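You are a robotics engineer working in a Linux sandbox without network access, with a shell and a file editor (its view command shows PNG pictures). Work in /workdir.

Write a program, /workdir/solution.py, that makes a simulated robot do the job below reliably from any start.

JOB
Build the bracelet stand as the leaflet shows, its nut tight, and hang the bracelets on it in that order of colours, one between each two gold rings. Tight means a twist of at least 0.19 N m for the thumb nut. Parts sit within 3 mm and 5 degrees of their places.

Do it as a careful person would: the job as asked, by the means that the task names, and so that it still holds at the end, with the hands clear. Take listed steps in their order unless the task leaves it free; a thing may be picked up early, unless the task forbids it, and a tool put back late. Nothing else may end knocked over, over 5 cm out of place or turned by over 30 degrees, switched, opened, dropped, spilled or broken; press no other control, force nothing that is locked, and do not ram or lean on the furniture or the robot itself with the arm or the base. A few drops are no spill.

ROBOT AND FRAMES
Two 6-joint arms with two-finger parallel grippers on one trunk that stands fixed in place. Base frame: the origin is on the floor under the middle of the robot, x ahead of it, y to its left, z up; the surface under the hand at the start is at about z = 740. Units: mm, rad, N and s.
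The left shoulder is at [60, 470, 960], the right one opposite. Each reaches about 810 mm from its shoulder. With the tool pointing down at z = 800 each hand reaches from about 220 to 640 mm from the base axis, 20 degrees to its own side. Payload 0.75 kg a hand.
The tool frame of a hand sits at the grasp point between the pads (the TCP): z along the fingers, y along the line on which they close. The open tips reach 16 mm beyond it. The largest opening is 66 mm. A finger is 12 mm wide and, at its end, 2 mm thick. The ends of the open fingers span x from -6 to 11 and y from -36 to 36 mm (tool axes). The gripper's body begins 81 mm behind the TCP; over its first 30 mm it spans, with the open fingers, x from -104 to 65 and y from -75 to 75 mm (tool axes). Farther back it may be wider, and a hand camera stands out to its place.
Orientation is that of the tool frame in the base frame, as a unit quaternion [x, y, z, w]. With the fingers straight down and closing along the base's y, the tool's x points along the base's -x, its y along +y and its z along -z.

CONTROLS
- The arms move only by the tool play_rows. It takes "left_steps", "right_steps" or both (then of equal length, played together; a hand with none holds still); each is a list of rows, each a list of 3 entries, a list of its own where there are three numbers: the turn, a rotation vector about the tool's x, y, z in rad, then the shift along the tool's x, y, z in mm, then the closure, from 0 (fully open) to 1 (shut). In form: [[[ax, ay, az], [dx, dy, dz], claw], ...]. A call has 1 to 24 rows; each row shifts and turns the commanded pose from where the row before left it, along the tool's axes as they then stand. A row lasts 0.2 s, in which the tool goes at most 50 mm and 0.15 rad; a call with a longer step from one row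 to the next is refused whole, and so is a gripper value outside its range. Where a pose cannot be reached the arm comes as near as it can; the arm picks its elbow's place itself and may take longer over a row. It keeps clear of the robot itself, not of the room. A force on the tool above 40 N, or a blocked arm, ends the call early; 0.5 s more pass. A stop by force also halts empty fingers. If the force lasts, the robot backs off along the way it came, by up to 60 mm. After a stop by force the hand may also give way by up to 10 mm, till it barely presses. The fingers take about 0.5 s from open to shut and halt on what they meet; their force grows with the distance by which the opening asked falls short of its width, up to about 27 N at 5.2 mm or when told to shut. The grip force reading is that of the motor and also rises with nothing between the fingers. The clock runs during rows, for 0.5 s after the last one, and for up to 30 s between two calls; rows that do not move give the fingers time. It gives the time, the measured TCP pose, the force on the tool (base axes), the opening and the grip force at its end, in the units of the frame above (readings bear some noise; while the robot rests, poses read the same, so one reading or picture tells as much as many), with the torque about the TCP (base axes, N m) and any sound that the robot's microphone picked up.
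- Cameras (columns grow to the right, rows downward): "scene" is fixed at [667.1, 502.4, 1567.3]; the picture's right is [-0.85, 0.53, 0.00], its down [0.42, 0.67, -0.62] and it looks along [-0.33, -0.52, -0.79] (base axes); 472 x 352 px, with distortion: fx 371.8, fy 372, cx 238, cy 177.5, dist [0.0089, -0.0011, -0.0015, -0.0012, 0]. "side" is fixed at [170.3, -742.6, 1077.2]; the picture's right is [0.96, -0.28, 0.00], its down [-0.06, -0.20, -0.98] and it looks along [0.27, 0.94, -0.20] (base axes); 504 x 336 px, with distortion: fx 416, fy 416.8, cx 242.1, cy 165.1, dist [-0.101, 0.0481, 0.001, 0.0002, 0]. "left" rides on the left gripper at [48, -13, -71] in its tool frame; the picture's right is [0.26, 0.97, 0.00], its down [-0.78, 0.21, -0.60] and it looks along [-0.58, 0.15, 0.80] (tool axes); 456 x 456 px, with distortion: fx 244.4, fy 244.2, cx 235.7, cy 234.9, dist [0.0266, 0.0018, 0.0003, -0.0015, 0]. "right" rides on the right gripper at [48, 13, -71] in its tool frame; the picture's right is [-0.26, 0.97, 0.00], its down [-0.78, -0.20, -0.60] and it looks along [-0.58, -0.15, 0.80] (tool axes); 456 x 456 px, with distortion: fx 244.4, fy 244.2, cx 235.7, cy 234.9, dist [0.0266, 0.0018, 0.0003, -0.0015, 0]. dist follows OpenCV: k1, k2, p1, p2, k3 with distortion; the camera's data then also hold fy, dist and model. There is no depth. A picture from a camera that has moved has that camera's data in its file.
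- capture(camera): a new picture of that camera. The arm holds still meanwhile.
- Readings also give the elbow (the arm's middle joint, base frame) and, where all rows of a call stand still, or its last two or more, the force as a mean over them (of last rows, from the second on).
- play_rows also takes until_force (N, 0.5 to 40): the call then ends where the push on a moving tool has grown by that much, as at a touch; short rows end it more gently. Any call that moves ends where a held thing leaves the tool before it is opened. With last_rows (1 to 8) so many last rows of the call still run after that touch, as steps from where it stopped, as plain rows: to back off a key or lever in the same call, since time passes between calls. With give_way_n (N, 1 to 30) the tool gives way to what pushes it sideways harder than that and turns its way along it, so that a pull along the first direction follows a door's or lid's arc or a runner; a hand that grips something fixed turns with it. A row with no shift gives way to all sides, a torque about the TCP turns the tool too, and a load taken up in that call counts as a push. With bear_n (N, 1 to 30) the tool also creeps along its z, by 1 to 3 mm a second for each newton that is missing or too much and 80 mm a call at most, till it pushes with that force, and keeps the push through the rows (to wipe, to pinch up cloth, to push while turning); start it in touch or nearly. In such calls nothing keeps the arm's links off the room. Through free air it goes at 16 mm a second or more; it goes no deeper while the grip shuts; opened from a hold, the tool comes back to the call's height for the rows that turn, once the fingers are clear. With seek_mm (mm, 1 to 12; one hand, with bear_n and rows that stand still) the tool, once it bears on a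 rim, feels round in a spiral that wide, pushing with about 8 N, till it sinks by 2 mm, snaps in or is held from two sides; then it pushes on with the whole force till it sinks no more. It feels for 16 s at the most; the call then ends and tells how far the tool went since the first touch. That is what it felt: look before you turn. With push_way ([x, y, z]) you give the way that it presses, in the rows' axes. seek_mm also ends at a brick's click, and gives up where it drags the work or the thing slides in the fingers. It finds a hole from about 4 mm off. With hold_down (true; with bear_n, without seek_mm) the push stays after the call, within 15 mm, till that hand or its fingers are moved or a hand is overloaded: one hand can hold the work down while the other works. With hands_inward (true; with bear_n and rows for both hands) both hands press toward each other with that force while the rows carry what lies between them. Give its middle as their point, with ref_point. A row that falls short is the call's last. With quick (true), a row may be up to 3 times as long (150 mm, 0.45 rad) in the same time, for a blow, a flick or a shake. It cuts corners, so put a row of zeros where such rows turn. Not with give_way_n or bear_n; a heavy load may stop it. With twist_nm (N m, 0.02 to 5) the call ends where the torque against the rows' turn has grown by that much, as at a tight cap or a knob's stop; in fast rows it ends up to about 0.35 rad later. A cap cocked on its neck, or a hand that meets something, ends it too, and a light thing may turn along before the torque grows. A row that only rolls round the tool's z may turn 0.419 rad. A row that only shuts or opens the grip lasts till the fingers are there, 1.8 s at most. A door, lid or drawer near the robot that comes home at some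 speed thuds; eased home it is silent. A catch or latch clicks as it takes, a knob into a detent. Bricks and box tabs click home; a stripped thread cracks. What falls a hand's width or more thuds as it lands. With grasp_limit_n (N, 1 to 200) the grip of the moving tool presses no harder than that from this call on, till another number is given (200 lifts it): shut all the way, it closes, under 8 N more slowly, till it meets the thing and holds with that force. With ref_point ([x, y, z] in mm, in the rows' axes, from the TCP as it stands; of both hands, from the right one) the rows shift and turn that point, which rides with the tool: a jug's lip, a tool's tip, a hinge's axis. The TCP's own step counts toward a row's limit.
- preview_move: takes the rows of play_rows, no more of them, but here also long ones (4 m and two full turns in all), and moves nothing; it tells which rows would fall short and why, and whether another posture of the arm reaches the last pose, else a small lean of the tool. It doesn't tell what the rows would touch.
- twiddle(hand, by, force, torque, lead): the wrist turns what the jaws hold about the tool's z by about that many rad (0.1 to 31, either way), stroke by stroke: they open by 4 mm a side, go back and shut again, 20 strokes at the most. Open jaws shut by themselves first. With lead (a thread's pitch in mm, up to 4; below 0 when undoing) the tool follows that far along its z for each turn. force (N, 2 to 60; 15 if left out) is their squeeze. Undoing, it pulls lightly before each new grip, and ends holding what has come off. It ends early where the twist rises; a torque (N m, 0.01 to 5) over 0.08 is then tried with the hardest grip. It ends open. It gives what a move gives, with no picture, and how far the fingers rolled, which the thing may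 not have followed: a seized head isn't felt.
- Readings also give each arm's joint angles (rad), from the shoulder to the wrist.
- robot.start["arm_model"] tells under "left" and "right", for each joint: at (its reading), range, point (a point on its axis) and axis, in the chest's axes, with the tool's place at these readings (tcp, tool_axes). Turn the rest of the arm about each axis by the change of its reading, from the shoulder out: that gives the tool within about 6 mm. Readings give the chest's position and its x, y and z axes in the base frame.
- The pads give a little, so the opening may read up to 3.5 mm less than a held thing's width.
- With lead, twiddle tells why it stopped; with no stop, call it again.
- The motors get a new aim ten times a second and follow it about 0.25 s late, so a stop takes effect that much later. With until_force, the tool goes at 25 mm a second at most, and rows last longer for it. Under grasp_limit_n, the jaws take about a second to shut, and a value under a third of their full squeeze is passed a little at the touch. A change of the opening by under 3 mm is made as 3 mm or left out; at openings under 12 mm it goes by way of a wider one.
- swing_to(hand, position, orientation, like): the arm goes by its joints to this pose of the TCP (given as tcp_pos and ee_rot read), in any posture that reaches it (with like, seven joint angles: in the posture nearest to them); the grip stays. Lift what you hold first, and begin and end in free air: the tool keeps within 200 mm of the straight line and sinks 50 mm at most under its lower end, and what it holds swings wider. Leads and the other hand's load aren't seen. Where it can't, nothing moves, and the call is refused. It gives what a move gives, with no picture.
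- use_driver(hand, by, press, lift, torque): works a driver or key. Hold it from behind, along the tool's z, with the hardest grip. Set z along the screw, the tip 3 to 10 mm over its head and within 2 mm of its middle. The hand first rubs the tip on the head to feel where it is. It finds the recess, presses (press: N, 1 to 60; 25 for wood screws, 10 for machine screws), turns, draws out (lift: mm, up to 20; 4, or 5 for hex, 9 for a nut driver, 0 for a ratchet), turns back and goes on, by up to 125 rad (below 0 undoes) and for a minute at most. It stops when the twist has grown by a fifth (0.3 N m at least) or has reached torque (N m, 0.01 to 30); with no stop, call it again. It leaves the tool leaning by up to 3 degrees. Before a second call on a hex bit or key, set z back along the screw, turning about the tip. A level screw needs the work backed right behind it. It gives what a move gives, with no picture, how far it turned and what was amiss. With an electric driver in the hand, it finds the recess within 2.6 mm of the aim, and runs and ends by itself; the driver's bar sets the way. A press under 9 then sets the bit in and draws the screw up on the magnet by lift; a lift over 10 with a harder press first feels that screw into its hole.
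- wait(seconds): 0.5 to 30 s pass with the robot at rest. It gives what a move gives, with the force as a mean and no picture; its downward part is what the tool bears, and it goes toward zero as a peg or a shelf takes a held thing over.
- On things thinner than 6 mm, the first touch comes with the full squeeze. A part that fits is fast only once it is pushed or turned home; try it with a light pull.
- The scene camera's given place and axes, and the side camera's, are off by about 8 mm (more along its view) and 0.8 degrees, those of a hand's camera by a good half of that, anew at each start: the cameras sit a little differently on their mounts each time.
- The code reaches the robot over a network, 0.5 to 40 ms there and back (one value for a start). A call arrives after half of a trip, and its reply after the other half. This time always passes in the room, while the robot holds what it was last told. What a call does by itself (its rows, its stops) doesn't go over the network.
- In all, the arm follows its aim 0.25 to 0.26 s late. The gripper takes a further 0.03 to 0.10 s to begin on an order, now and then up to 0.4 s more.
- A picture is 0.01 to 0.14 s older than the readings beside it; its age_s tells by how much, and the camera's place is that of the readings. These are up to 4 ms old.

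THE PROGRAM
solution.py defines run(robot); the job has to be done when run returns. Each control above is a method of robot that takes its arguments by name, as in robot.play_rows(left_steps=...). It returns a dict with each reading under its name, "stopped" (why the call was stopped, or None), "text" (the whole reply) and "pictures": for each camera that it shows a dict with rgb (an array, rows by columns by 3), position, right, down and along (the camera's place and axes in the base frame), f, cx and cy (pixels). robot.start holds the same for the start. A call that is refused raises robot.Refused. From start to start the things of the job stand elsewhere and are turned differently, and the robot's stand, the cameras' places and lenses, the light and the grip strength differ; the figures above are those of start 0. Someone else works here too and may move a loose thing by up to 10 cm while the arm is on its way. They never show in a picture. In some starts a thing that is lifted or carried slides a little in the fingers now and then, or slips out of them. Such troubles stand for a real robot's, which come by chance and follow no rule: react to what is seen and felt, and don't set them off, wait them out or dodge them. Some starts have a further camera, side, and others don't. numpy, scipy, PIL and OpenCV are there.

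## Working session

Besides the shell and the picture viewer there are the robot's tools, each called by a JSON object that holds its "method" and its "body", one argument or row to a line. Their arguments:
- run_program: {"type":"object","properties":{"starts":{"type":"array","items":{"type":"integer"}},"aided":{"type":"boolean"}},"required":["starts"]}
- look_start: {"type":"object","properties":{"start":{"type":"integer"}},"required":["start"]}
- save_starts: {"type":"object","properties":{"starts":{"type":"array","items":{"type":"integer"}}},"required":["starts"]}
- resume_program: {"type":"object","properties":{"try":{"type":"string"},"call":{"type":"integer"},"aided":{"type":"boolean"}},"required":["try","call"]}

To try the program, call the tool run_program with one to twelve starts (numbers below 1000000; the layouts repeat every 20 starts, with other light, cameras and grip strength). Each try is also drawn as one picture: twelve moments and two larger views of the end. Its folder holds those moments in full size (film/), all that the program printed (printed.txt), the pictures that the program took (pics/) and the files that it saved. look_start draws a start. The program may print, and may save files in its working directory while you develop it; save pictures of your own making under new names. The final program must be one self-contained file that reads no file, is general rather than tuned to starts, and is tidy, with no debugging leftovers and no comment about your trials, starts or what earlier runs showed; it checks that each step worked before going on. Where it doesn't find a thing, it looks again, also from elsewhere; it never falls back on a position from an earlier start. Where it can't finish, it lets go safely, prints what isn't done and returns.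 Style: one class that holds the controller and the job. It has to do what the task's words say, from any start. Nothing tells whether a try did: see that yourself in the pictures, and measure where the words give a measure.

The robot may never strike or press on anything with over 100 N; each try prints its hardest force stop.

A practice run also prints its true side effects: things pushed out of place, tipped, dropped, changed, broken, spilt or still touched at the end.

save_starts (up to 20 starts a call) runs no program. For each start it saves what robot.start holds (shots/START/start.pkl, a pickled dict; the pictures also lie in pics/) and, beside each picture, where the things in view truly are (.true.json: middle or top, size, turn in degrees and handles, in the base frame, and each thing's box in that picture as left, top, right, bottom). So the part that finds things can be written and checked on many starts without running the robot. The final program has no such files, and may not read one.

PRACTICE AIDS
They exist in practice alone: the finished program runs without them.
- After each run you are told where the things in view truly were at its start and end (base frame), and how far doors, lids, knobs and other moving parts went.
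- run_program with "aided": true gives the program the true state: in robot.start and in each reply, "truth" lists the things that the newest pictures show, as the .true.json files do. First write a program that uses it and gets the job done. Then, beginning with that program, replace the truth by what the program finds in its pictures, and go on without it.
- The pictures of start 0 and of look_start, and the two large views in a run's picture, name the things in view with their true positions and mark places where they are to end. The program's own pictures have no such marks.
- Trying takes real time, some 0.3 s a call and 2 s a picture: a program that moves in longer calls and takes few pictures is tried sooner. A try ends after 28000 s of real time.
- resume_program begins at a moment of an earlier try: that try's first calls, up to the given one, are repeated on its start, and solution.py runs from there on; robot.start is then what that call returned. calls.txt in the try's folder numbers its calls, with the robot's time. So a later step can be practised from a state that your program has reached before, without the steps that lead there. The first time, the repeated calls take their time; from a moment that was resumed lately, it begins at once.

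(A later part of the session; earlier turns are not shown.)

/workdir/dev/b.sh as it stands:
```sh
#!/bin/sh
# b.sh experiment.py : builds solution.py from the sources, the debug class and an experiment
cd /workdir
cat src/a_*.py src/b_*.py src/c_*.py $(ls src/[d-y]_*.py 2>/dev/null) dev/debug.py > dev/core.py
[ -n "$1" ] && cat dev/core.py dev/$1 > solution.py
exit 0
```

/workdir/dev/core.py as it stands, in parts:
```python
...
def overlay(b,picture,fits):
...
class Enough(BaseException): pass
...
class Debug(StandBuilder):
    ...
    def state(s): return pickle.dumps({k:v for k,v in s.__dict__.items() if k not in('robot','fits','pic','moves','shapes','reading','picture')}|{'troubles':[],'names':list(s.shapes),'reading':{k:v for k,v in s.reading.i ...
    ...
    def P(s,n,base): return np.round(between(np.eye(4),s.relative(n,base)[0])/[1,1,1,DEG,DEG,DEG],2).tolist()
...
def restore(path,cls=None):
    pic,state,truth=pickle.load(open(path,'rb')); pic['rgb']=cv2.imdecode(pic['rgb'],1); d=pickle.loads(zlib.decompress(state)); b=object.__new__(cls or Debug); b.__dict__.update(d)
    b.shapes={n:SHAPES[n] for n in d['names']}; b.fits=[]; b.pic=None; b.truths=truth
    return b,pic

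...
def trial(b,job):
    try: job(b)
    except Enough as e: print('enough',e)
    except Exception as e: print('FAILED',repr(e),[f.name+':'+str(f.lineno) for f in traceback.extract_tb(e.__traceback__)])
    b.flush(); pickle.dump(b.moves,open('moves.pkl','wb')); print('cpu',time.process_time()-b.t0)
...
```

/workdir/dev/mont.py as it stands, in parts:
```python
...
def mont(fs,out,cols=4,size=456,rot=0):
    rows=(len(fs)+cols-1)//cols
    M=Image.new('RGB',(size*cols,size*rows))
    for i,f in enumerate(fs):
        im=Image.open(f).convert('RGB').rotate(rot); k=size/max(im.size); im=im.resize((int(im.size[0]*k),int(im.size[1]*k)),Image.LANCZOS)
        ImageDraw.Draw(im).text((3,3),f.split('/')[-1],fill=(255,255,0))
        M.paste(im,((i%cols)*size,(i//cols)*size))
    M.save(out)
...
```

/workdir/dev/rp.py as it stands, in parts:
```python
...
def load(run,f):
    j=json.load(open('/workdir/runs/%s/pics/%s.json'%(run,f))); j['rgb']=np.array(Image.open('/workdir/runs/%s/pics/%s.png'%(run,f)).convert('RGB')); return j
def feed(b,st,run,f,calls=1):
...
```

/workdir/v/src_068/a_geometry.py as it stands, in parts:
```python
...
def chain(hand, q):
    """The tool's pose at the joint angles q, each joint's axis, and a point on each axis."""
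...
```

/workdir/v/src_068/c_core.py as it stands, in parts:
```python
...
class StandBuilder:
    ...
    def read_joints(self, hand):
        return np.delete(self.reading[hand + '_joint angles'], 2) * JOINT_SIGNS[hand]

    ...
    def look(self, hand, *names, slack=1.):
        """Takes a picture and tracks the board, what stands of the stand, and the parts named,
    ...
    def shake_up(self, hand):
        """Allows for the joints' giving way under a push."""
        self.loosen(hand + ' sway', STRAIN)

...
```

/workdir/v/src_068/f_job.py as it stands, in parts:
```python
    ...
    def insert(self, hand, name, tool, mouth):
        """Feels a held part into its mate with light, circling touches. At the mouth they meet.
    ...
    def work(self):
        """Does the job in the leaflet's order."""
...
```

View /workdir/runs/068_start241/film.png

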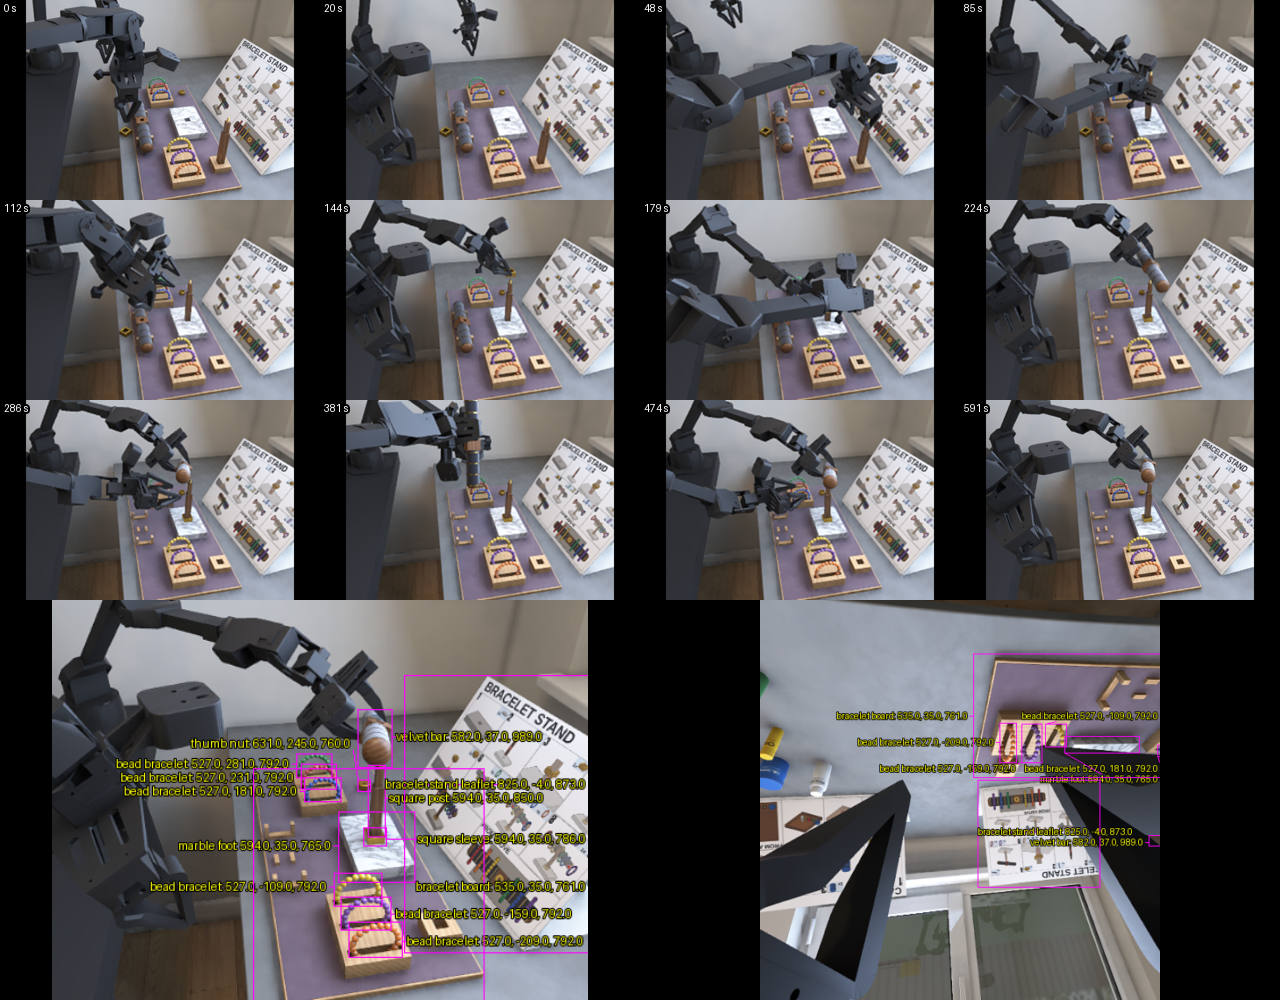

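```bash
cd /workdir; for s in 232 233 234 235 236 238 239 245 256 261; do rm -rf runs/068_start$s/pics; done; awk '$2>150' runs/068_start241/calls.txt | awk '{printf "%s:%s:%s ", $1,int($2),substr($4,1,1)} END{print ""}' | fold -w 220; ls runs/068_start241/pics | grep png | tr '\n' ' ' | sed 's/\.png//g' | fold -w 220; cat dev/mont.py; cat dev/rp.py | head -30
```

```text
92:151:p 93:154:p 94:154:c 95:155:c 96:157:p 97:157:c 98:157:c 99:159:p 100:160:c 101:160:c 102:162:p 103:163:c 104:163:c 105:165:p 106:165:c 107:165:c 108:169:p 109:169:c 110:169:c 111:171:p 112:171:c 113:172:c 114:174:
p 115:174:c 116:175:c 117:178:p 118:178:c 119:178:c 120:182:p 121:182:c 122:182:c 123:184:p 124:184:c 125:184:c 126:186:p 127:186:c 128:186:c 129:189:p 130:189:c 131:189:c 132:195:p 133:198:p 134:199:p 135:205:p 136:206:
p 137:206:c 138:209:p 139:209:c 140:212:p 141:212:c 142:213:p 143:213:c 144:217:p 145:217:c 146:223:p 147:223:c 148:230:p 149:232:p 150:232:c 151:232:c 152:234:p 153:234:c 154:235:c 155:237:p 156:237:c 157:237:c 158:239:
p 159:239:c 160:240:c 161:242:p 162:242:c 163:242:c 164:244:p 165:244:c 166:245:c 167:247:p 168:247:c 169:247:c 170:249:p 171:249:c 172:249:c 173:251:p 174:251:c 175:252:c 176:254:p 177:254:c 178:257:c 179:259:p 180:265:
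p 181:268:p 182:268:c 183:276:p 184:276:c 185:286:p 186:288:p 187:288:c 188:291:c 189:293:p 190:298:p 191:301:p 192:301:c 193:308:p 194:308:c 195:318:p 196:320:p 197:320:c 198:323:c 199:325:p 200:330:p 201:332:p 202:332:
c 203:339:p 204:339:c 205:348:p 206:350:p 207:350:c 208:353:c 209:354:p 210:360:p 211:362:p 212:362:c 213:372:p 214:373:p 215:373:c 216:375:p 217:380:p 218:382:p 219:382:c 220:385:p 221:385:c 222:388:p 223:388:c 224:390:
p 225:390:c 226:392:p 227:394:p 228:400:p 229:402:p 230:402:c 231:408:p 232:409:p 233:409:c 234:411:p 235:417:p 236:420:p 237:420:c 238:423:p 239:423:c 240:426:p 241:426:c 242:427:p 243:427:c 244:429:p 245:431:p 246:437:
p 247:438:p 248:438:c 249:444:p 250:448:p 251:448:c 252:450:p 253:456:p 254:459:p 255:459:c 256:459:c 257:461:p 258:461:c 259:461:c 260:464:p 261:464:c 262:464:c 263:466:p 264:466:c 265:466:c 266:471:p 267:471:c 268:474:
c 269:476:p 270:481:p 271:483:p 272:483:c 273:491:p 274:491:c 275:501:p 276:503:p 277:503:c 278:506:c 279:507:p 280:513:p 281:515:p 282:515:c 283:522:p 284:522:c 285:532:p 286:534:p 287:534:c 288:537:c 289:538:p 290:544:
p 291:546:p 292:546:c 293:553:p 294:553:c 295:563:p 296:565:p 297:565:c 298:568:c 299:570:p 300:576:p 301:578:p 302:590:p 
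000_left 000_right 000_scene 000_side 001_left 002_right 003_scene 007_left 010_right 014_left 018_right 021_left 023_right 026_left 033_right 035_right 038_right 040_right 043_right 045_right 049_left 050_right 052_left
 053_right 056_left 057_right 059_left 060_right 062_left 063_right 066_left 067_right 069_left 070_right 073_left 074_right 076_left 077_right 079_left 080_right 083_left 084_right 086_left 087_right 093_left 098_left 1
00_left 103_left 105_left 107_left 110_left 115_left 116_right 118_left 119_right 122_left 123_right 125_left 126_right 128_left 129_right 132_left 133_right 135_left 136_right 138_left 139_right 141_left 142_right 145_l
eft 146_right 148_left 149_right 151_left 152_right 155_left 156_right 163_left 165_left 168_left 170_left 172_left 174_left 178_left 179_right 181_left 182_right 185_left 186_right 188_left 189_right 191_left 192_right 
194_left 195_right 197_left 198_right 200_left 201_right 204_left 205_right 207_left 208_right 213_left 215_left 219_left 220_right 225_left 227_left 231_left 232_right 236_left 239_left 242_left 243_right 248_left 251_l
eft 256_right 258_right 260_right 262_right 268_right 271_right 275_left 277_left 280_left 282_left 287_left 290_left 295_left 296_right 298_left 299_right 301_left 302_right 304_left 305_right 307_left 308_right 313_lef
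t 315_left 319_left 320_right 324_left 326_left 330_left 331_right 335_left 337_left 341_left 342_right import sys,glob
from PIL import Image, ImageDraw
def mont(fs,out,cols=4,size=456,rot=0):
    rows=(len(fs)+cols-1)//cols
    M=Image.new('RGB',(size*cols,size*rows))
    for i,f in enumerate(fs):
        im=Image.open(f).convert('RGB').rotate(rot); k=size/max(im.size); im=im.resize((int(im.size[0]*k),int(im.size[1]*k)),Image.LANCZOS)
        ImageDraw.Draw(im).text((3,3),f.split('/')[-1],fill=(255,255,0))
        M.paste(im,((i%cols)*size,(i//cols)*size))
    M.save(out)
if __name__=='__main__':
    fs=[f for f in sorted(glob.glob(sys.argv[1])) if '000_' not in f]
    a,b=int(sys.argv[2]),int(sys.argv[3])
    mont(fs[a:b],'/workdir/v/a.png',int(sys.argv[4]) if len(sys.argv)>4 else 4,int(sys.argv[5]) if len(sys.argv)>5 else 456)
from core import *
import json,sys
from PIL import Image
def load(run,f):
    j=json.load(open('/workdir/runs/%s/pics/%s.json'%(run,f))); j['rgb']=np.array(Image.open('/workdir/runs/%s/pics/%s.png'%(run,f)).convert('RGB')); return j
def feed(b,st,run,f,calls=1):
    h=f.split('_')[1]; pic=load(run,f)
    m0=inverse(pose(st[h+'_tcp_pos'],Rotation.from_quat(st[h+'_ee_rot']).as_matrix()))@camera_pose(st['pictures'][h])
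    q=joint_angles(h,camera_pose(pic)@inverse(m0)); before=b.read_joints(h)
    b.reading[h+'_joint angles']=np.insert(q*JOINT_SIGNS[h],2,0)
    if calls:
        kept=0.95*np.exp(-norm(q-before)/0.5); b.fade(h+' sway',kept,None,SWAY); b.loosen(h+' zero',SWAY*(1-kept**2)*.02)
        for name,seat in b.seats.items(): b.fade(name,0.8**calls,*seat)
    b.capture=lambda c:dict(pic,camera=h+' camera'); b.fits=[]; return h
if __name__=='__main__':
  st=pickle.load(open('/workdir/runs/059_start101/start.pkl','rb'))
  for seed in range(4):
    b,pic=restore('/workdir/runs/059_start101/p106.pkl'); b.random=np.random.default_rng(seed); b.flush=lambda:0; ims=[]
    for f,slack,calls in (('290_left',3,1),('294_left',3,3),('297_left',3,0),('298_right',3,2),('300_left',.5,1),('301_right',.5,0),('303_left',.5,1),('304_right',.5,0)):
        h=feed(b,st,'058_start101',f,calls); b.look(h,'nut',slack=slack)
        print(f,b.P('nut','bar')[:3],b.P('nut','left')[:3],b.P('bar','foot')[:3],' '.join('%s:%.2f/%d/%.0f'%(n,f.share,f.count,getattr(f,'surprise',0)) for n,f in b.fits if f))
        ims.append(cv2.resize(overlay(b,b.picture,b.fits),(456,456),interpolation=cv2.INTER_AREA))
    print()
    cv2.imwrite('/workdir/v/a%d.png'%seed,np.vstack([np.hstack(ims[:4]),np.hstack(ims[4:])])[...,::-1])
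```

```bash
cd /workdir && python - <<'EOF'
import sys; sys.path.insert(0,'dev')
from mont import mont
d='runs/068_start241/pics/'
mont([d+f+'.png' for f in '170_left 174_left 178_left 179_right 186_right 189_right 192_right 195_right 197_left 198_right 200_left 201_right 204_left 205_right 207_left 208_right 213_left 215_left 219_left 220_right'.split()],'v/a.png',5,380)
EOF
```

```text
(no output)
```

View /workdir/v/a.png

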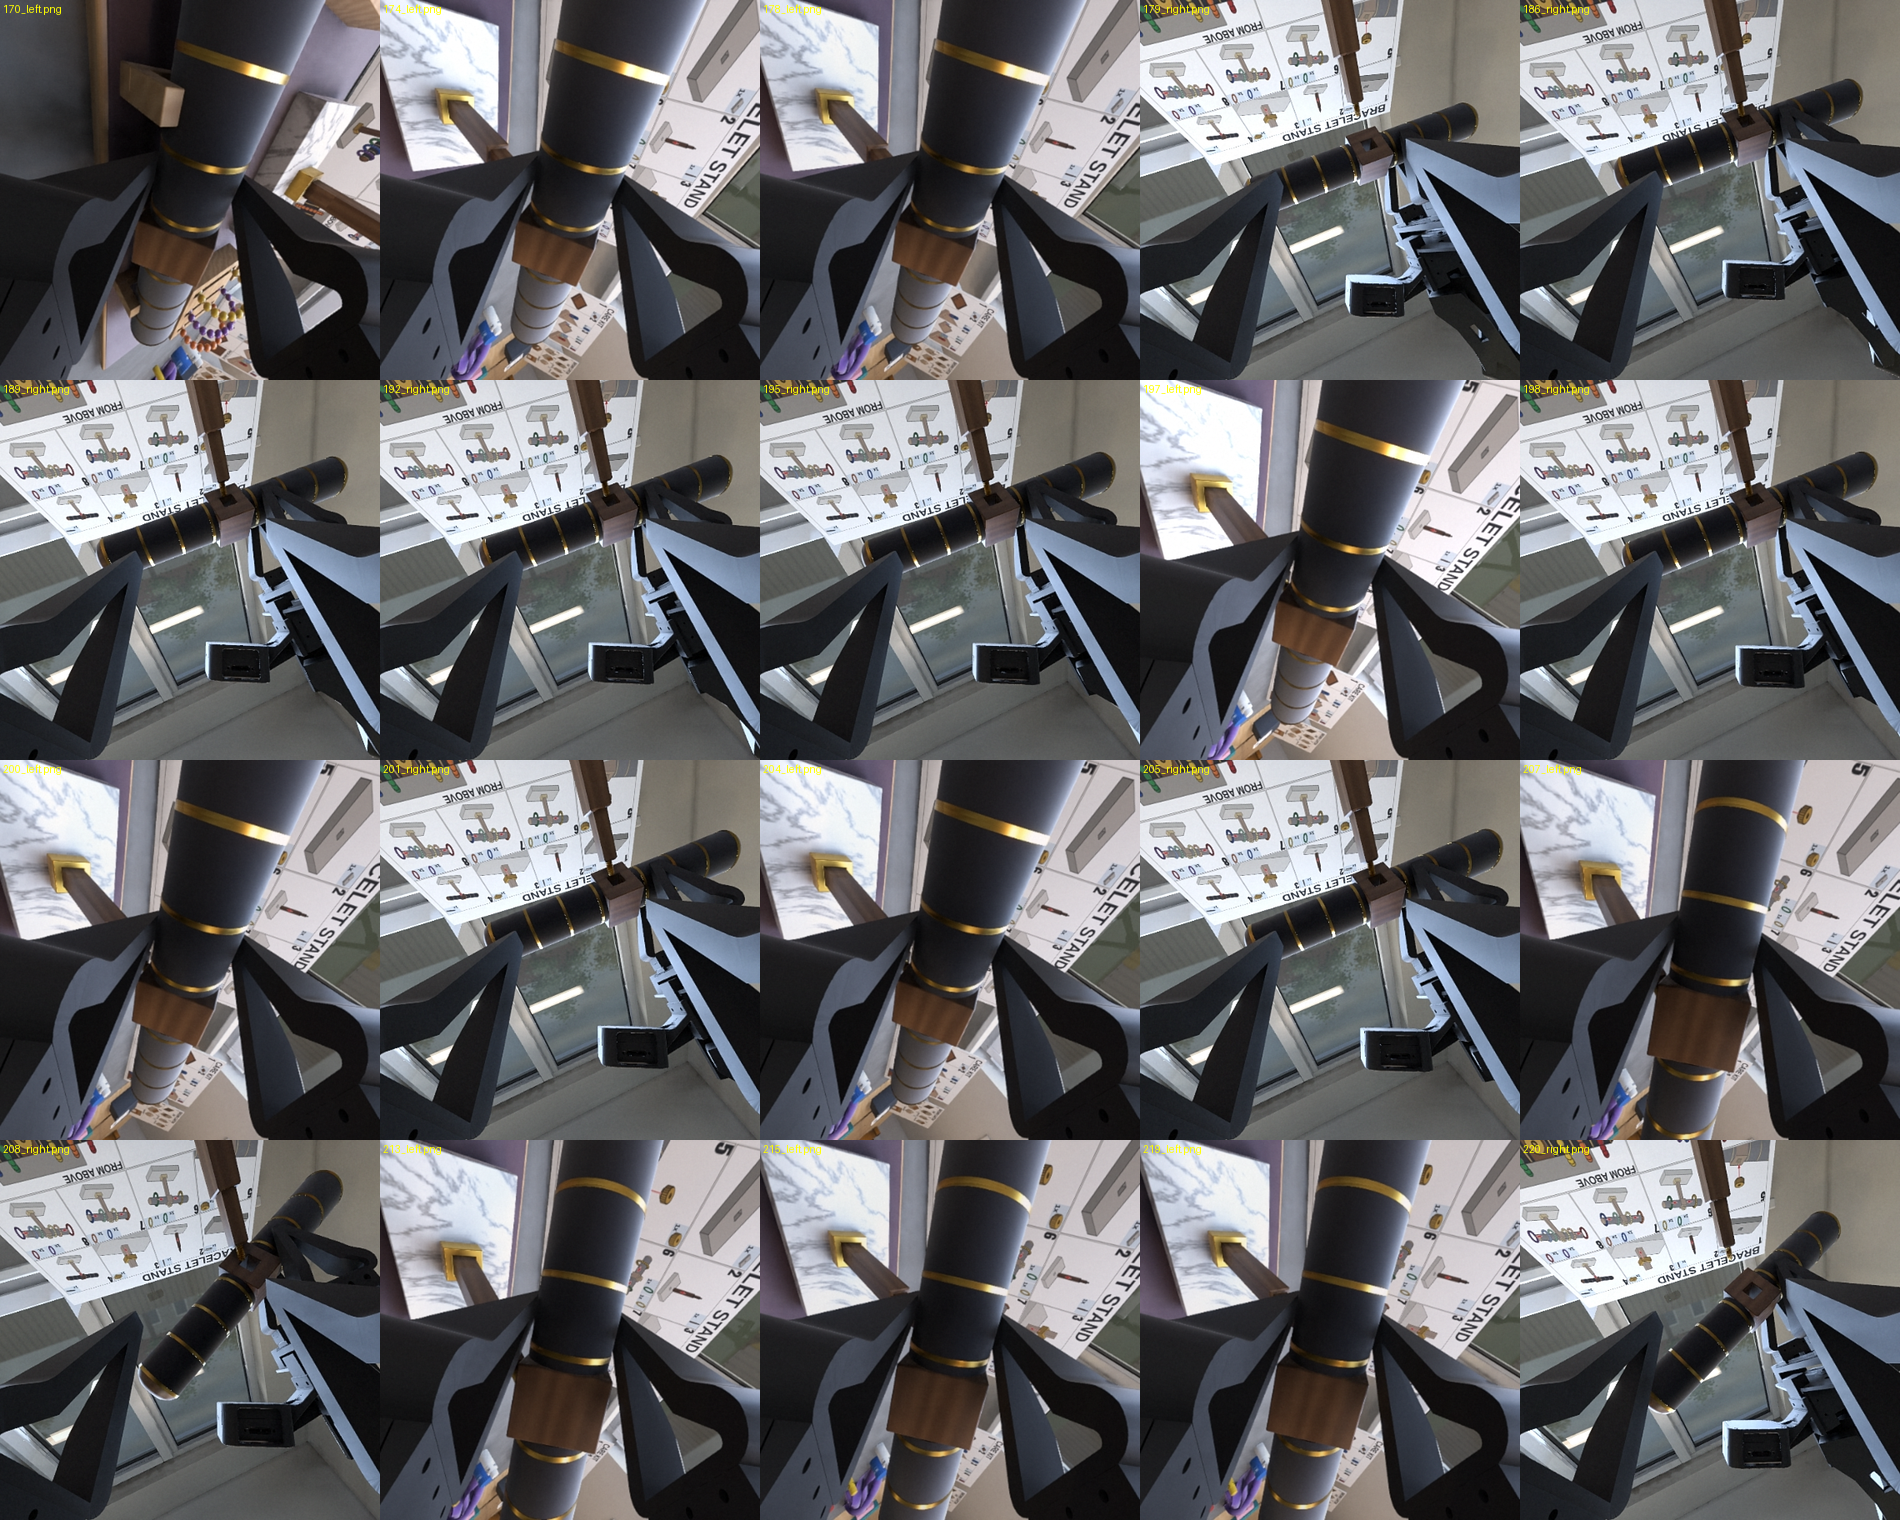

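```bash
cd /workdir && cat > dev/x_bar.py <<'EOF'
class Short(Debug):
    def tighten(s,name): raise Enough('bar done')
def run(robot): trial(Short(robot),lambda b:b.work())
EOF
sh dev/b.sh x_bar.py; du -sh runs
```

```text
1.4G	runs
```

{"method": "run_program", "body": {
  "starts": [241],
  "aided": true
}}

```text
start 241: the program ran to its end; ended at 253 s after 172 calls; force stops 0; side effects: none; picture: runs/069_start241/film.png
truly, at the start (base frame, mm): square post middle [638.0, -175.0, 846.0], turned -90.0 degrees; square sleeve middle [370.0, 42.0, 748.0], turned 132.0 degrees; velvet bar middle [430.0, 35.0, 780.0], turned -90.0 degrees; bead bracelet middle [527.0, 230.0, 792.0], turned -178.0 degrees; bead bracelet middle [527.0, -210.0, 792.0], turned -178.0 degrees; bead bracelet middle [527.0, -110.0, 792.0], turned -178.0 degrees; bead bracelet middle [527.0, 280.0, 792.0], turned -178.0 degrees; bead bracelet middle [527.0, 180.0, 792.0], turned -178.0 degrees; bead bracelet middle [527.0, -160.0, 792.0], turned -178.0 degrees; thumb nut middle [631.0, 245.0, 760.0], turned -30.0 degrees; bracelet board middle [535.0, 35.0, 761.0], turned -90.0 degrees; marble foot middle [595.0, 35.0, 765.0], turned -90.0 degrees
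truly, at the end (base frame, mm): square post middle [595.0, 33.0, 851.0], turned -90.0 degrees; square sleeve middle [596.0, 34.0, 786.0], turned 90.0 degrees; velvet bar middle [595.0, 32.0, 913.0], turned -90.0 degrees; bead bracelet middle [527.0, 230.0, 792.0], turned -90.0 degrees; bead bracelet middle [527.0, -210.0, 792.0], turned -90.0 degrees; bead bracelet middle [527.0, -110.0, 792.0], turned -90.0 degrees; bead bracelet middle [527.0, 280.0, 792.0], turned -90.0 degrees; bead bracelet middle [527.0, 180.0, 792.0], turned -90.0 degrees; bead bracelet middle [527.0, -160.0, 792.0], turned -90.0 degrees; thumb nut middle [631.0, 245.0, 760.0], turned -30.0 degrees; marble foot middle [595.0, 35.0, 765.0], turned -90.0 degrees; bracelet board middle [535.0, 35.0, 761.0], turned -90.0 degrees; bracelet stand leaflet middle [825.0, -4.0, 873.0], turned -84.0 degrees
enough bar done
cpu 26.506672044
```

```bash
cd /workdir && awk '/PICK bar/{p=1} p' runs/069_start241/log.txt | cut -c1-170 | head -70; grep -h "HOVER bar" runs/06[457]*/log.txt | sed 's/.*HOVER bar//' | cut -c1-50 | paste - - - | head -20
```

```text
[ 186.3] PICK bar left 0.5 [ 6.4  0.1 -7.7] [-105.0, 0.0, 28.0, 0.0, 0.0, 0.0]
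[ 195.7]   move r 35 [ 300. -341. 1058.] e [-5.  2.  3.  5.  1. -5.] [-0.2 -0.8 -1.8] F [3.0, 1.2, 2.2]
[ 203.6]   move l 17 [386.  74. 830.] e [ 2. -3.  1.  6.  4. -4.] [1.5 1.  1.7] F [3.6, -6.3, -3.1]
[ 203.6]   pic 70 left  board:0.77/200/5,5 foot:0.88/48/2,2 post:0.87/46/1,1 bar:0.65/157/3,3
[ 206.3]   move l 8 [403.  72. 806.] e [-3.  0.  2.  5.  4. -4.] [-0.6  0.4 -0.1] F [-3.1, 4.1, 1.6]
[ 206.3]   pic 71 left  board:0.75/193/1,1 foot:0.87/44/1,1 post:0.90/79/0,0 bar:0.60/172/1,1
[ 209.5]   move l 10 [420.  71. 787.] e [-3.  1. -0.  8.  4. -6.] [-0.2 -0.5  0.6] F [-2.2, 3.9, 3.0]
[ 209.5]   pic 72 left  board:0.70/172/0,0 foot:0.88/44/1,1 post:0.87/52/0,0 bar:0.57/188/0,0
[ 211.5]   pic 73 left  board:0.73/150/0,0 foot:0.86/72/1,1 post:0.88/63/0,0 bar:0.64/192/0,0
[ 215.3]   move l 13 [421.  73. 830.] e [ 1.  2.  3.  3. -0. -4.] [ 0.1  1.5 -2. ] F [0.2, -2.0, -4.8]
[ 215.3]   pic 74 left  board:0.61/48/0,0 foot:0.85/35/1,1 post:0.90/58/0,0 bar:0.67/210/0,0
[ 215.3] TURN bar left 9.2 width 38.9
[ 221.2]   move l 22 [583.  67. 993.] e [ -1.  13. -21.  -1.  14.   6.] [-0.1 -0.6 -2. ] F [-7.8, 8.8, -2.2]
[ 221.2]   pic 75 left  board:0.96/34/0,0 foot:0.92/43/18,18 post:0.67/54/1,1 bar:0.66/208/0,0
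[ 230.1]   move r 30 [471. -20. 946.] e [ 2.  1. -6. -3. -6. -3.] [-0.7  2.8  0.9] F [-3.0, -1.5, 0.6]
[ 230.1] OBSERVER [470.7 -19.5 945.8] [ 9.3  3.5 -1. ]
[ 230.1]   pic 76 left  board:0.93/33/1,1 foot:0.94/46/21,21 post:0.66/54/1,1 bar:0.65/206/0,0
[ 230.1]   pic 77 right post:0.80/49/5,5 bar:0.74/120/29,29
[ 232.6]   move l 6 [585.  65. 976.] e [ -1.   7. -15.  -4.   9.   8.] [-0.2 -0.8  0.3] F [8.6, -9.5, -0.1]
[ 232.6]   pic 78 left  board:0.91/33/1,1 foot:0.94/85/11,11 post:0.64/45/0,0 bar:0.63/198/0,0
[ 232.6]   pic 79 right post:0.84/53/3,3 bar:0.61/111/8,8
[ 234.8]   move l 5 [585.  65. 965.] e [-1.  7. -8. -2.  3. -1.] [-0.1 -1.  -1.8] F [9.7, -12.0, -1.3]
[ 234.8]   pic 80 left  board:0.96/36/0,0 foot:0.94/89/13,13 post:0.68/40/0,0 bar:0.63/197/0,0
[ 234.8]   pic 81 right post:0.84/50/2,2 bar:0.69/129/10,10
[ 236.6]   move l 3 [586.  67. 962.] e [ 1.  3. -6.  1.  6.  0.] [ 0.6  1.1 -0.2] F [6.4, -6.6, -1.4]
[ 236.6]   pic 82 left  board:0.96/37/0,0 foot:0.91/84/21,21 post:0.67/39/0,0 bar:0.63/200/0,0
[ 236.6]   pic 83 right post:0.80/46/1,1 bar:0.70/131/8,8
[ 236.6] HOVER bar [-0.24, -0.32, 196.89, 0.07, -0.13, 0.04] [-0.4 -0. ]
[ 241.5]   move l 18 [585.  66. 954.] e [-0.  2. -5. -4.  2.  1.] [-0.3 -0.7 -0.2] F [10.7, -12.7, -0.6]
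[ 241.5]   pic 84 left  board:0.96/37/0,0 foot:0.94/90/4,4 post:0.66/36/0,0 bar:0.62/196/0,0
[ 241.5]   pic 85 right post:0.86/42/1,1 bar:0.70/136/6,6
[ 241.5] PECK bar [-0.37, -0.35, 187.49, 0.01, 0.15, 0.02]
[ 243.8]   move l 5 [586.  66. 944.] e [ -1.   4. -18.  -6.  12.   5.] [-0.1 -0.9  2.8] F [8.6, -10.5, -0.5]
[ 243.8]   pic 86 left  board:0.89/42/2,2 foot:0.92/46/6,6 post:0.69/36/0,0 bar:0.63/199/1,1
[ 243.8]   pic 87 right post:0.89/74/3,3 bar:0.64/118/7,7
[ 246.2]   move l 6 [587.  67. 929.] e [ 2.  1. -5. -3.  3.  5.] [1.  0.8 1.2] F [1.2, -0.1, 1.1]
[ 246.2]   pic 88 left  board:0.72/38/2,2 foot:0.93/50/3,3 post:0.63/34/1,1 bar:0.60/190/1,1
[ 246.2]   pic 89 right post:0.91/56/1,1 bar:0.58/107/4,4
[ 248.3]   move l 4 [586.  66. 921.] e [ -1.   5. -14.  -1.   8.   4.] [ 0.6 -0.6  1.5] F [3.0, -2.5, 3.0]
[ 248.3]   pic 90 left  board:0.80/44/2,2 foot:0.92/49/5,5 post:0.69/47/1,1 bar:0.61/189/1,1
[ 248.3]   pic 91 right post:0.89/45/4,4 bar:0.57/103/2,2
[ 248.3] SEAT bar [-0.02, -0.08, 155.78, -0.24, -0.46, -0.0]
[ 249.9]   pic 92 left  board:0.69/40/0,0 foot:0.93/50/3,3 post:0.70/48/1,1 bar:0.59/205/1,1
[ 249.9]   pic 93 right post:0.92/43/1,1 bar:0.58/95/1,1
[ 253.0]   move l 9 [558.  67. 954.] e [ 3. -9.  8. -1. -9. -3.] [0.9 0.8 2.9] F [8.8, -8.7, -0.3]
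[ 253.0]   pic 94 left  board:0.68/42/0,0 foot:0.96/53/2,2 post:0.82/62/1,1 bar:0.58/158/2,2
[ 253.0]   pic 95 right post:0.92/44/0,0 bar:0.67/142/2,2
[ 253.0] LEFT bar [0.33, -0.22, 155.78, -0.0, 0.04, 0.05]
[ 253.0] MARK bar call 172
 [-0.29, -1.0, 196.86, 0.12, 0.15, -0.15]	 [-0.15, -0.59, 196.2, -0.17, 0.03, 0.09]	 [-0.33, -1.13, 195.59, 0.06, 0.28, -0.29]
 [-0.57, -0.28, 196.45, 0.2, -0.1, 0.01]	 [-0.0, -0.48, 197.08, 0.06, -0.01, -0.0]	 [-0.33, 0.89, 197.46, 0.19, -0.02, 0.01]
 [0.57, -0.99, 201.15, 0.04, -0.09, 0.15]	 [0.78, 0.1, 197.5, -0.55, -0.55, -179.87]	 [0.66, 0.48, 198.39, -0.04, 0.11, 0.03]
 [-1.14, 0.37, 194.72, 0.05, 0.09, -0.38] [-0.3 -0	 [-0.03, -0.41, 197.15, 0.04, 0.32, 0.18] [-0.4 -0	 [0.09, -0.41, 197.75, -0.09, -0.02, -0.16] [-0.3 
 [-0.86, -0.17, 196.01, -0.12, 0.33, -0.3] [-0.3 -	 [0.29, -0.88, 198.94, -0.02, -0.14, -0.21] [-0.3 	 [-0.24, 0.61, 197.13, -0.01, 0.13, 0.18] [-0.4  0
 [0.75, -0.53, 198.41, -0.04, -0.17, 0.08] [-0.3 -	 [0.11, 0.52, 194.84, 0.35, 0.22, -0.12] [-0.3  0.	 [0.6, -0.21, 196.05, -0.06, 0.32, -0.3] [-0.3  0.
 [0.82, -0.8, 195.12, -0.03, 0.9, 0.01] [-0.3  0. 	 [-1.26, -0.14, 196.88, 0.14, -0.01, 0.08] [-0.8 -	 [0.11, -0.35, 199.49, 0.05, 0.2, -0.07] [-0.3  0.
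 [0.41, 0.46, 196.87, 0.11, 0.22, 0.17] [-0.4  0. 	 [0.59, 0.03, 195.71, 0.11, 0.47, -0.09] [-0.4 -0.	 [-0.68, -0.34, 196.99, 0.45, 0.34, -0.28] [-0.4  
```

```bash
cd /workdir/dev && cat > rp2.py <<'EOF'
from rp import *
st=pickle.load(open('/workdir/runs/069_start241/start.pkl','rb'))
b,pic=restore('/workdir/runs/069_start241/p073.pkl'); b.flush=lambda:0; b.note=lambda *a:print('   ',*a); ims=[]
b.robot=SimpleNamespace(start=st)
seq=[('170_left',1,1),('172_left',3,1),('174_left',3,1),('178_left',3,0),('179_right',3,2)]+[x for n in (181,185,188,191,194,197,200,204,207) for x in (('%d_left'%n,.5,1),('%d_right'%(n+1),.5,0))]+[('213_left',3,1),('215_left',3,1)]
for f,slack,calls in seq:
    if f=='207_left': b.shake_up('left'); pickle.dump(b.state(),open('/workdir/v/s241.pkl','wb'))
    h=feed(b,st,'068_start241',f,calls); r=b.look(h,'bar',slack=slack)
    fits=dict(b.fits)
    print(f,r['bar'],b.P('bar','post'),'post',b.P('post','foot')[3:5],'z read %.1f'%chain('left',b.read_joints('left'))[0][2,3],' '.join('%s:%.2f/%d/%.0f'%(n,f.share,f.count,getattr(f,'surprise',0)) for n,f in fits.items() if f))
    if f[:3] in ('179','186','195','205','207','208','213','215'): ims.append(cv2.resize(overlay(b,b.picture,list(fits.items())),(456,456),interpolation=cv2.INTER_AREA))
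cv2.imwrite('/workdir/v/a.png',np.vstack([np.hstack(ims[:4]),np.hstack(ims[4:8])])[...,::-1])
EOF
python rp2.py | cut -c1-230
```

```text
170_left True [-166.17, -0.72, 22.25, -0.19, 0.31, 0.34] post [0.06, 0.09] z read 787.6 board:0.69/139/0 foot:0.85/72/1 post:0.87/62/1 bar:0.49/148/2
172_left True [-165.85, 0.3, 64.73, 0.3, 0.54, 0.43] post [-0.04, -0.05] z read 830.6 board:0.60/47/0 foot:0.81/34/1 post:0.89/55/0 bar:0.53/169/1
174_left True [-2.78, 0.98, 229.96, -0.09, 0.65, 0.08] post [0.12, 0.07] z read 997.6 board:0.96/34/0 foot:0.92/47/15 post:0.66/55/1 bar:0.51/164/2
178_left True [-2.89, 1.31, 230.57, -0.1, 0.78, 0.14] post [0.2, 0.06] z read 997.6 board:0.92/34/3 foot:0.92/48/5 post:0.67/55/1 bar:0.51/163/2
179_right True [-1.41, 0.74, 228.7, -0.28, 0.75, -0.15] post [0.32, -0.09] z read 997.6 post:0.86/52/2 bar:0.57/99/24
181_left True [3.37, 1.76, 209.34, -0.33, 1.7, -0.47] post [0.61, -0.97] z read 978.2 board:0.94/36/0 foot:0.92/88/7 post:0.70/41/2 bar:0.51/160/1
182_right True [4.16, 0.26, 208.92, 0.11, 1.93, -0.29] post [0.19, -1.17] z read 978.2 post:0.82/49/1 bar:0.58/113/2
185_left True [5.14, 3.15, 207.08, -0.84, 0.26, -0.07] post [0.49, -1.78] z read 975.7 board:0.94/36/0 foot:0.94/80/7 post:0.69/41/3 bar:0.49/156/1
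186_right True [6.45, 0.89, 206.72, -0.16, 0.73, -0.06] post [-0.17, -2.16] z read 975.7 post:0.83/50/3 bar:0.58/112/5
188_left True [4.73, 3.39, 206.8, -1.11, -0.6, 0.44] post [0.11, -2.37] z read 975.0 board:0.94/36/0 foot:0.93/74/8 post:0.73/44/2 bar:0.52/165/0
189_right True [6.2, 1.1, 206.61, -0.44, -0.18, 0.47] post [-0.55, -2.8] z read 975.0 post:0.83/50/5 bar:0.54/104/1
191_left True [4.36, 4.39, 206.92, -1.08, -0.23, 0.74] post [-0.2, -2.88] z read 974.9 board:0.93/36/1 foot:0.93/77/6 post:0.67/40/2 bar:0.50/160/0
192_right True [6.42, 1.22, 206.86, -0.19, 0.31, 1.0] post [-1.07, -3.44] z read 974.9 post:0.78/46/4 bar:0.55/108/0
194_left True [4.22, 4.29, 207.04, -1.46, -1.07, 1.16] post [-0.73, -3.23] z read 974.0 board:0.94/35/1 foot:0.91/72/5 post:0.66/41/2 bar:0.51/160/0
195_right True [6.12, 1.51, 206.97, -0.71, -0.58, 1.31] post [-1.48, -3.72] z read 974.0 post:0.77/45/3 bar:0.57/109/3
197_left True [4.19, 4.53, 207.51, -1.63, -0.27, 0.57] post [-0.78, -3.89] z read 974.4 board:0.96/36/0 foot:0.79/67/8 post:0.69/42/4 bar:0.52/166/1
198_right True [6.12, 1.42, 207.22, -0.79, 0.22, 0.8] post [-1.61, -4.4] z read 974.4 post:0.77/45/8 bar:0.57/109/1
200_left True [3.86, 4.67, 207.28, -1.52, -1.18, 0.75] post [-1.18, -4.02] z read 973.9 board:0.95/36/0 foot:0.86/68/6 post:0.65/41/2 bar:0.52/165/0
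201_right True [6.01, 1.55, 207.15, -0.7, -0.61, 0.9] post [-2.0, -4.59] z read 973.9 post:0.75/44/5 bar:0.58/111/3
204_left True [3.8, 5.07, 207.61, -1.92, -0.51, 0.53] post [-1.19, -4.63] z read 973.8 board:0.95/36/1 foot:0.67/57/6 post:0.62/38/5 bar:0.52/164/1
205_right True [6.01, 1.82, 207.28, -1.12, 0.05, 0.77] post [-2.01, -5.21] z read 973.8 post:0.74/44/13 bar:0.58/110/8Traceback (most recent call last):
  File "/workdir/dev/rp2.py", line 7, in <module>
    if f=='207_left': b.shake_up('left'); pickle.dump(b.state(),open('/workdir/v/s241.pkl','wb'))
                                                      ~~~~~~~^^
  File "/workdir/dev/core.py", line 2322, in state
    def state(s): return pickle.dumps({k:v for k,v in s.__dict__.items() if k not in('robot','fits','pic','moves','shapes','reading','picture')}|{'troubles':[],'names':list(s.shapes),'reading':{k:v for k,v in s.reading.items() if k!='pictures'}})
                         ~~~~~~~~~~~~^^^^^^^^^^^^^^^^^^^^^^^^^^^^^^^^^^^^^^^^^^^^^^^^^^^^^^^^^^^^^^^^^^^^^^^^^^^^^^^^^^^^^^^^^^^^^^^^^^^^^^^^^^^^^^^^^^^^^^^^^^^^^^^^^^^^^^^^^^^^^^^^^^^^^^^^^^^^^^^^^^^^^^^^^^^^^^^^^^^^^^^^^^^^^^^^^^^^^^^^^^^^^^^^^
_pickle.PicklingError: Can't pickle <function <lambda> at 0x7f7af58272e0>: attribute lookup <lambda> on __main__ failed
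```

View /workdir/v/a.png

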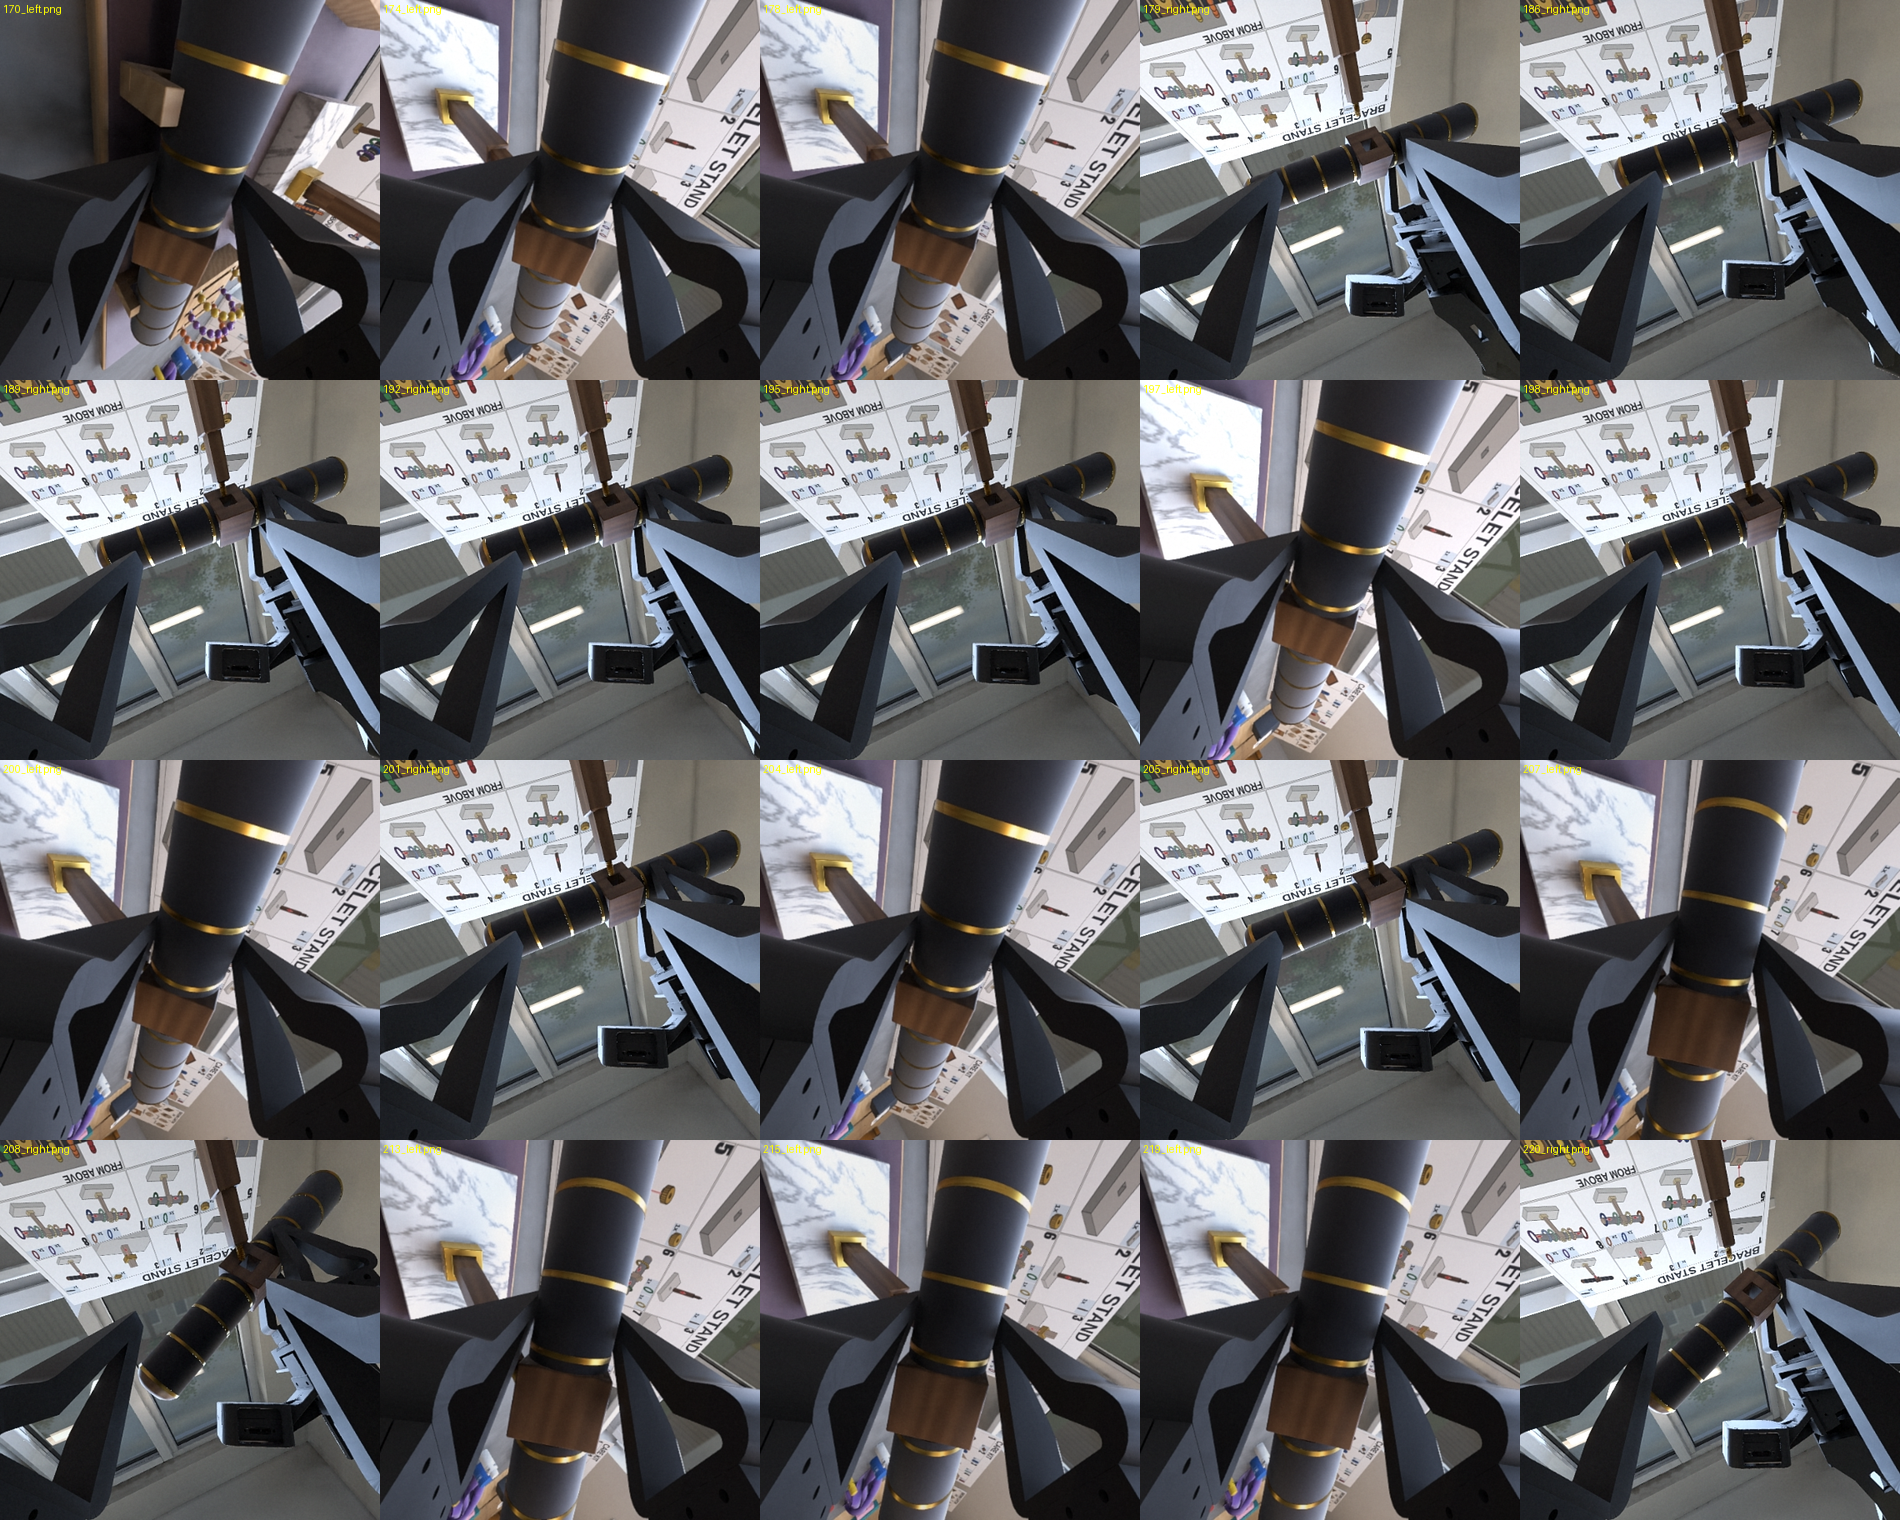

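```bash
cd /workdir && python - <<'EOF'
import sys; sys.path.insert(0,'dev')
from mont import mont
d='runs/068_start241/pics/'
mont([d+f+'.png' for f in '262_right 282_left 295_left 296_right 299_right 302_right 305_right 308_right'.split()],'v/a.png',4,400)
EOF
```

```text
(no output)
```

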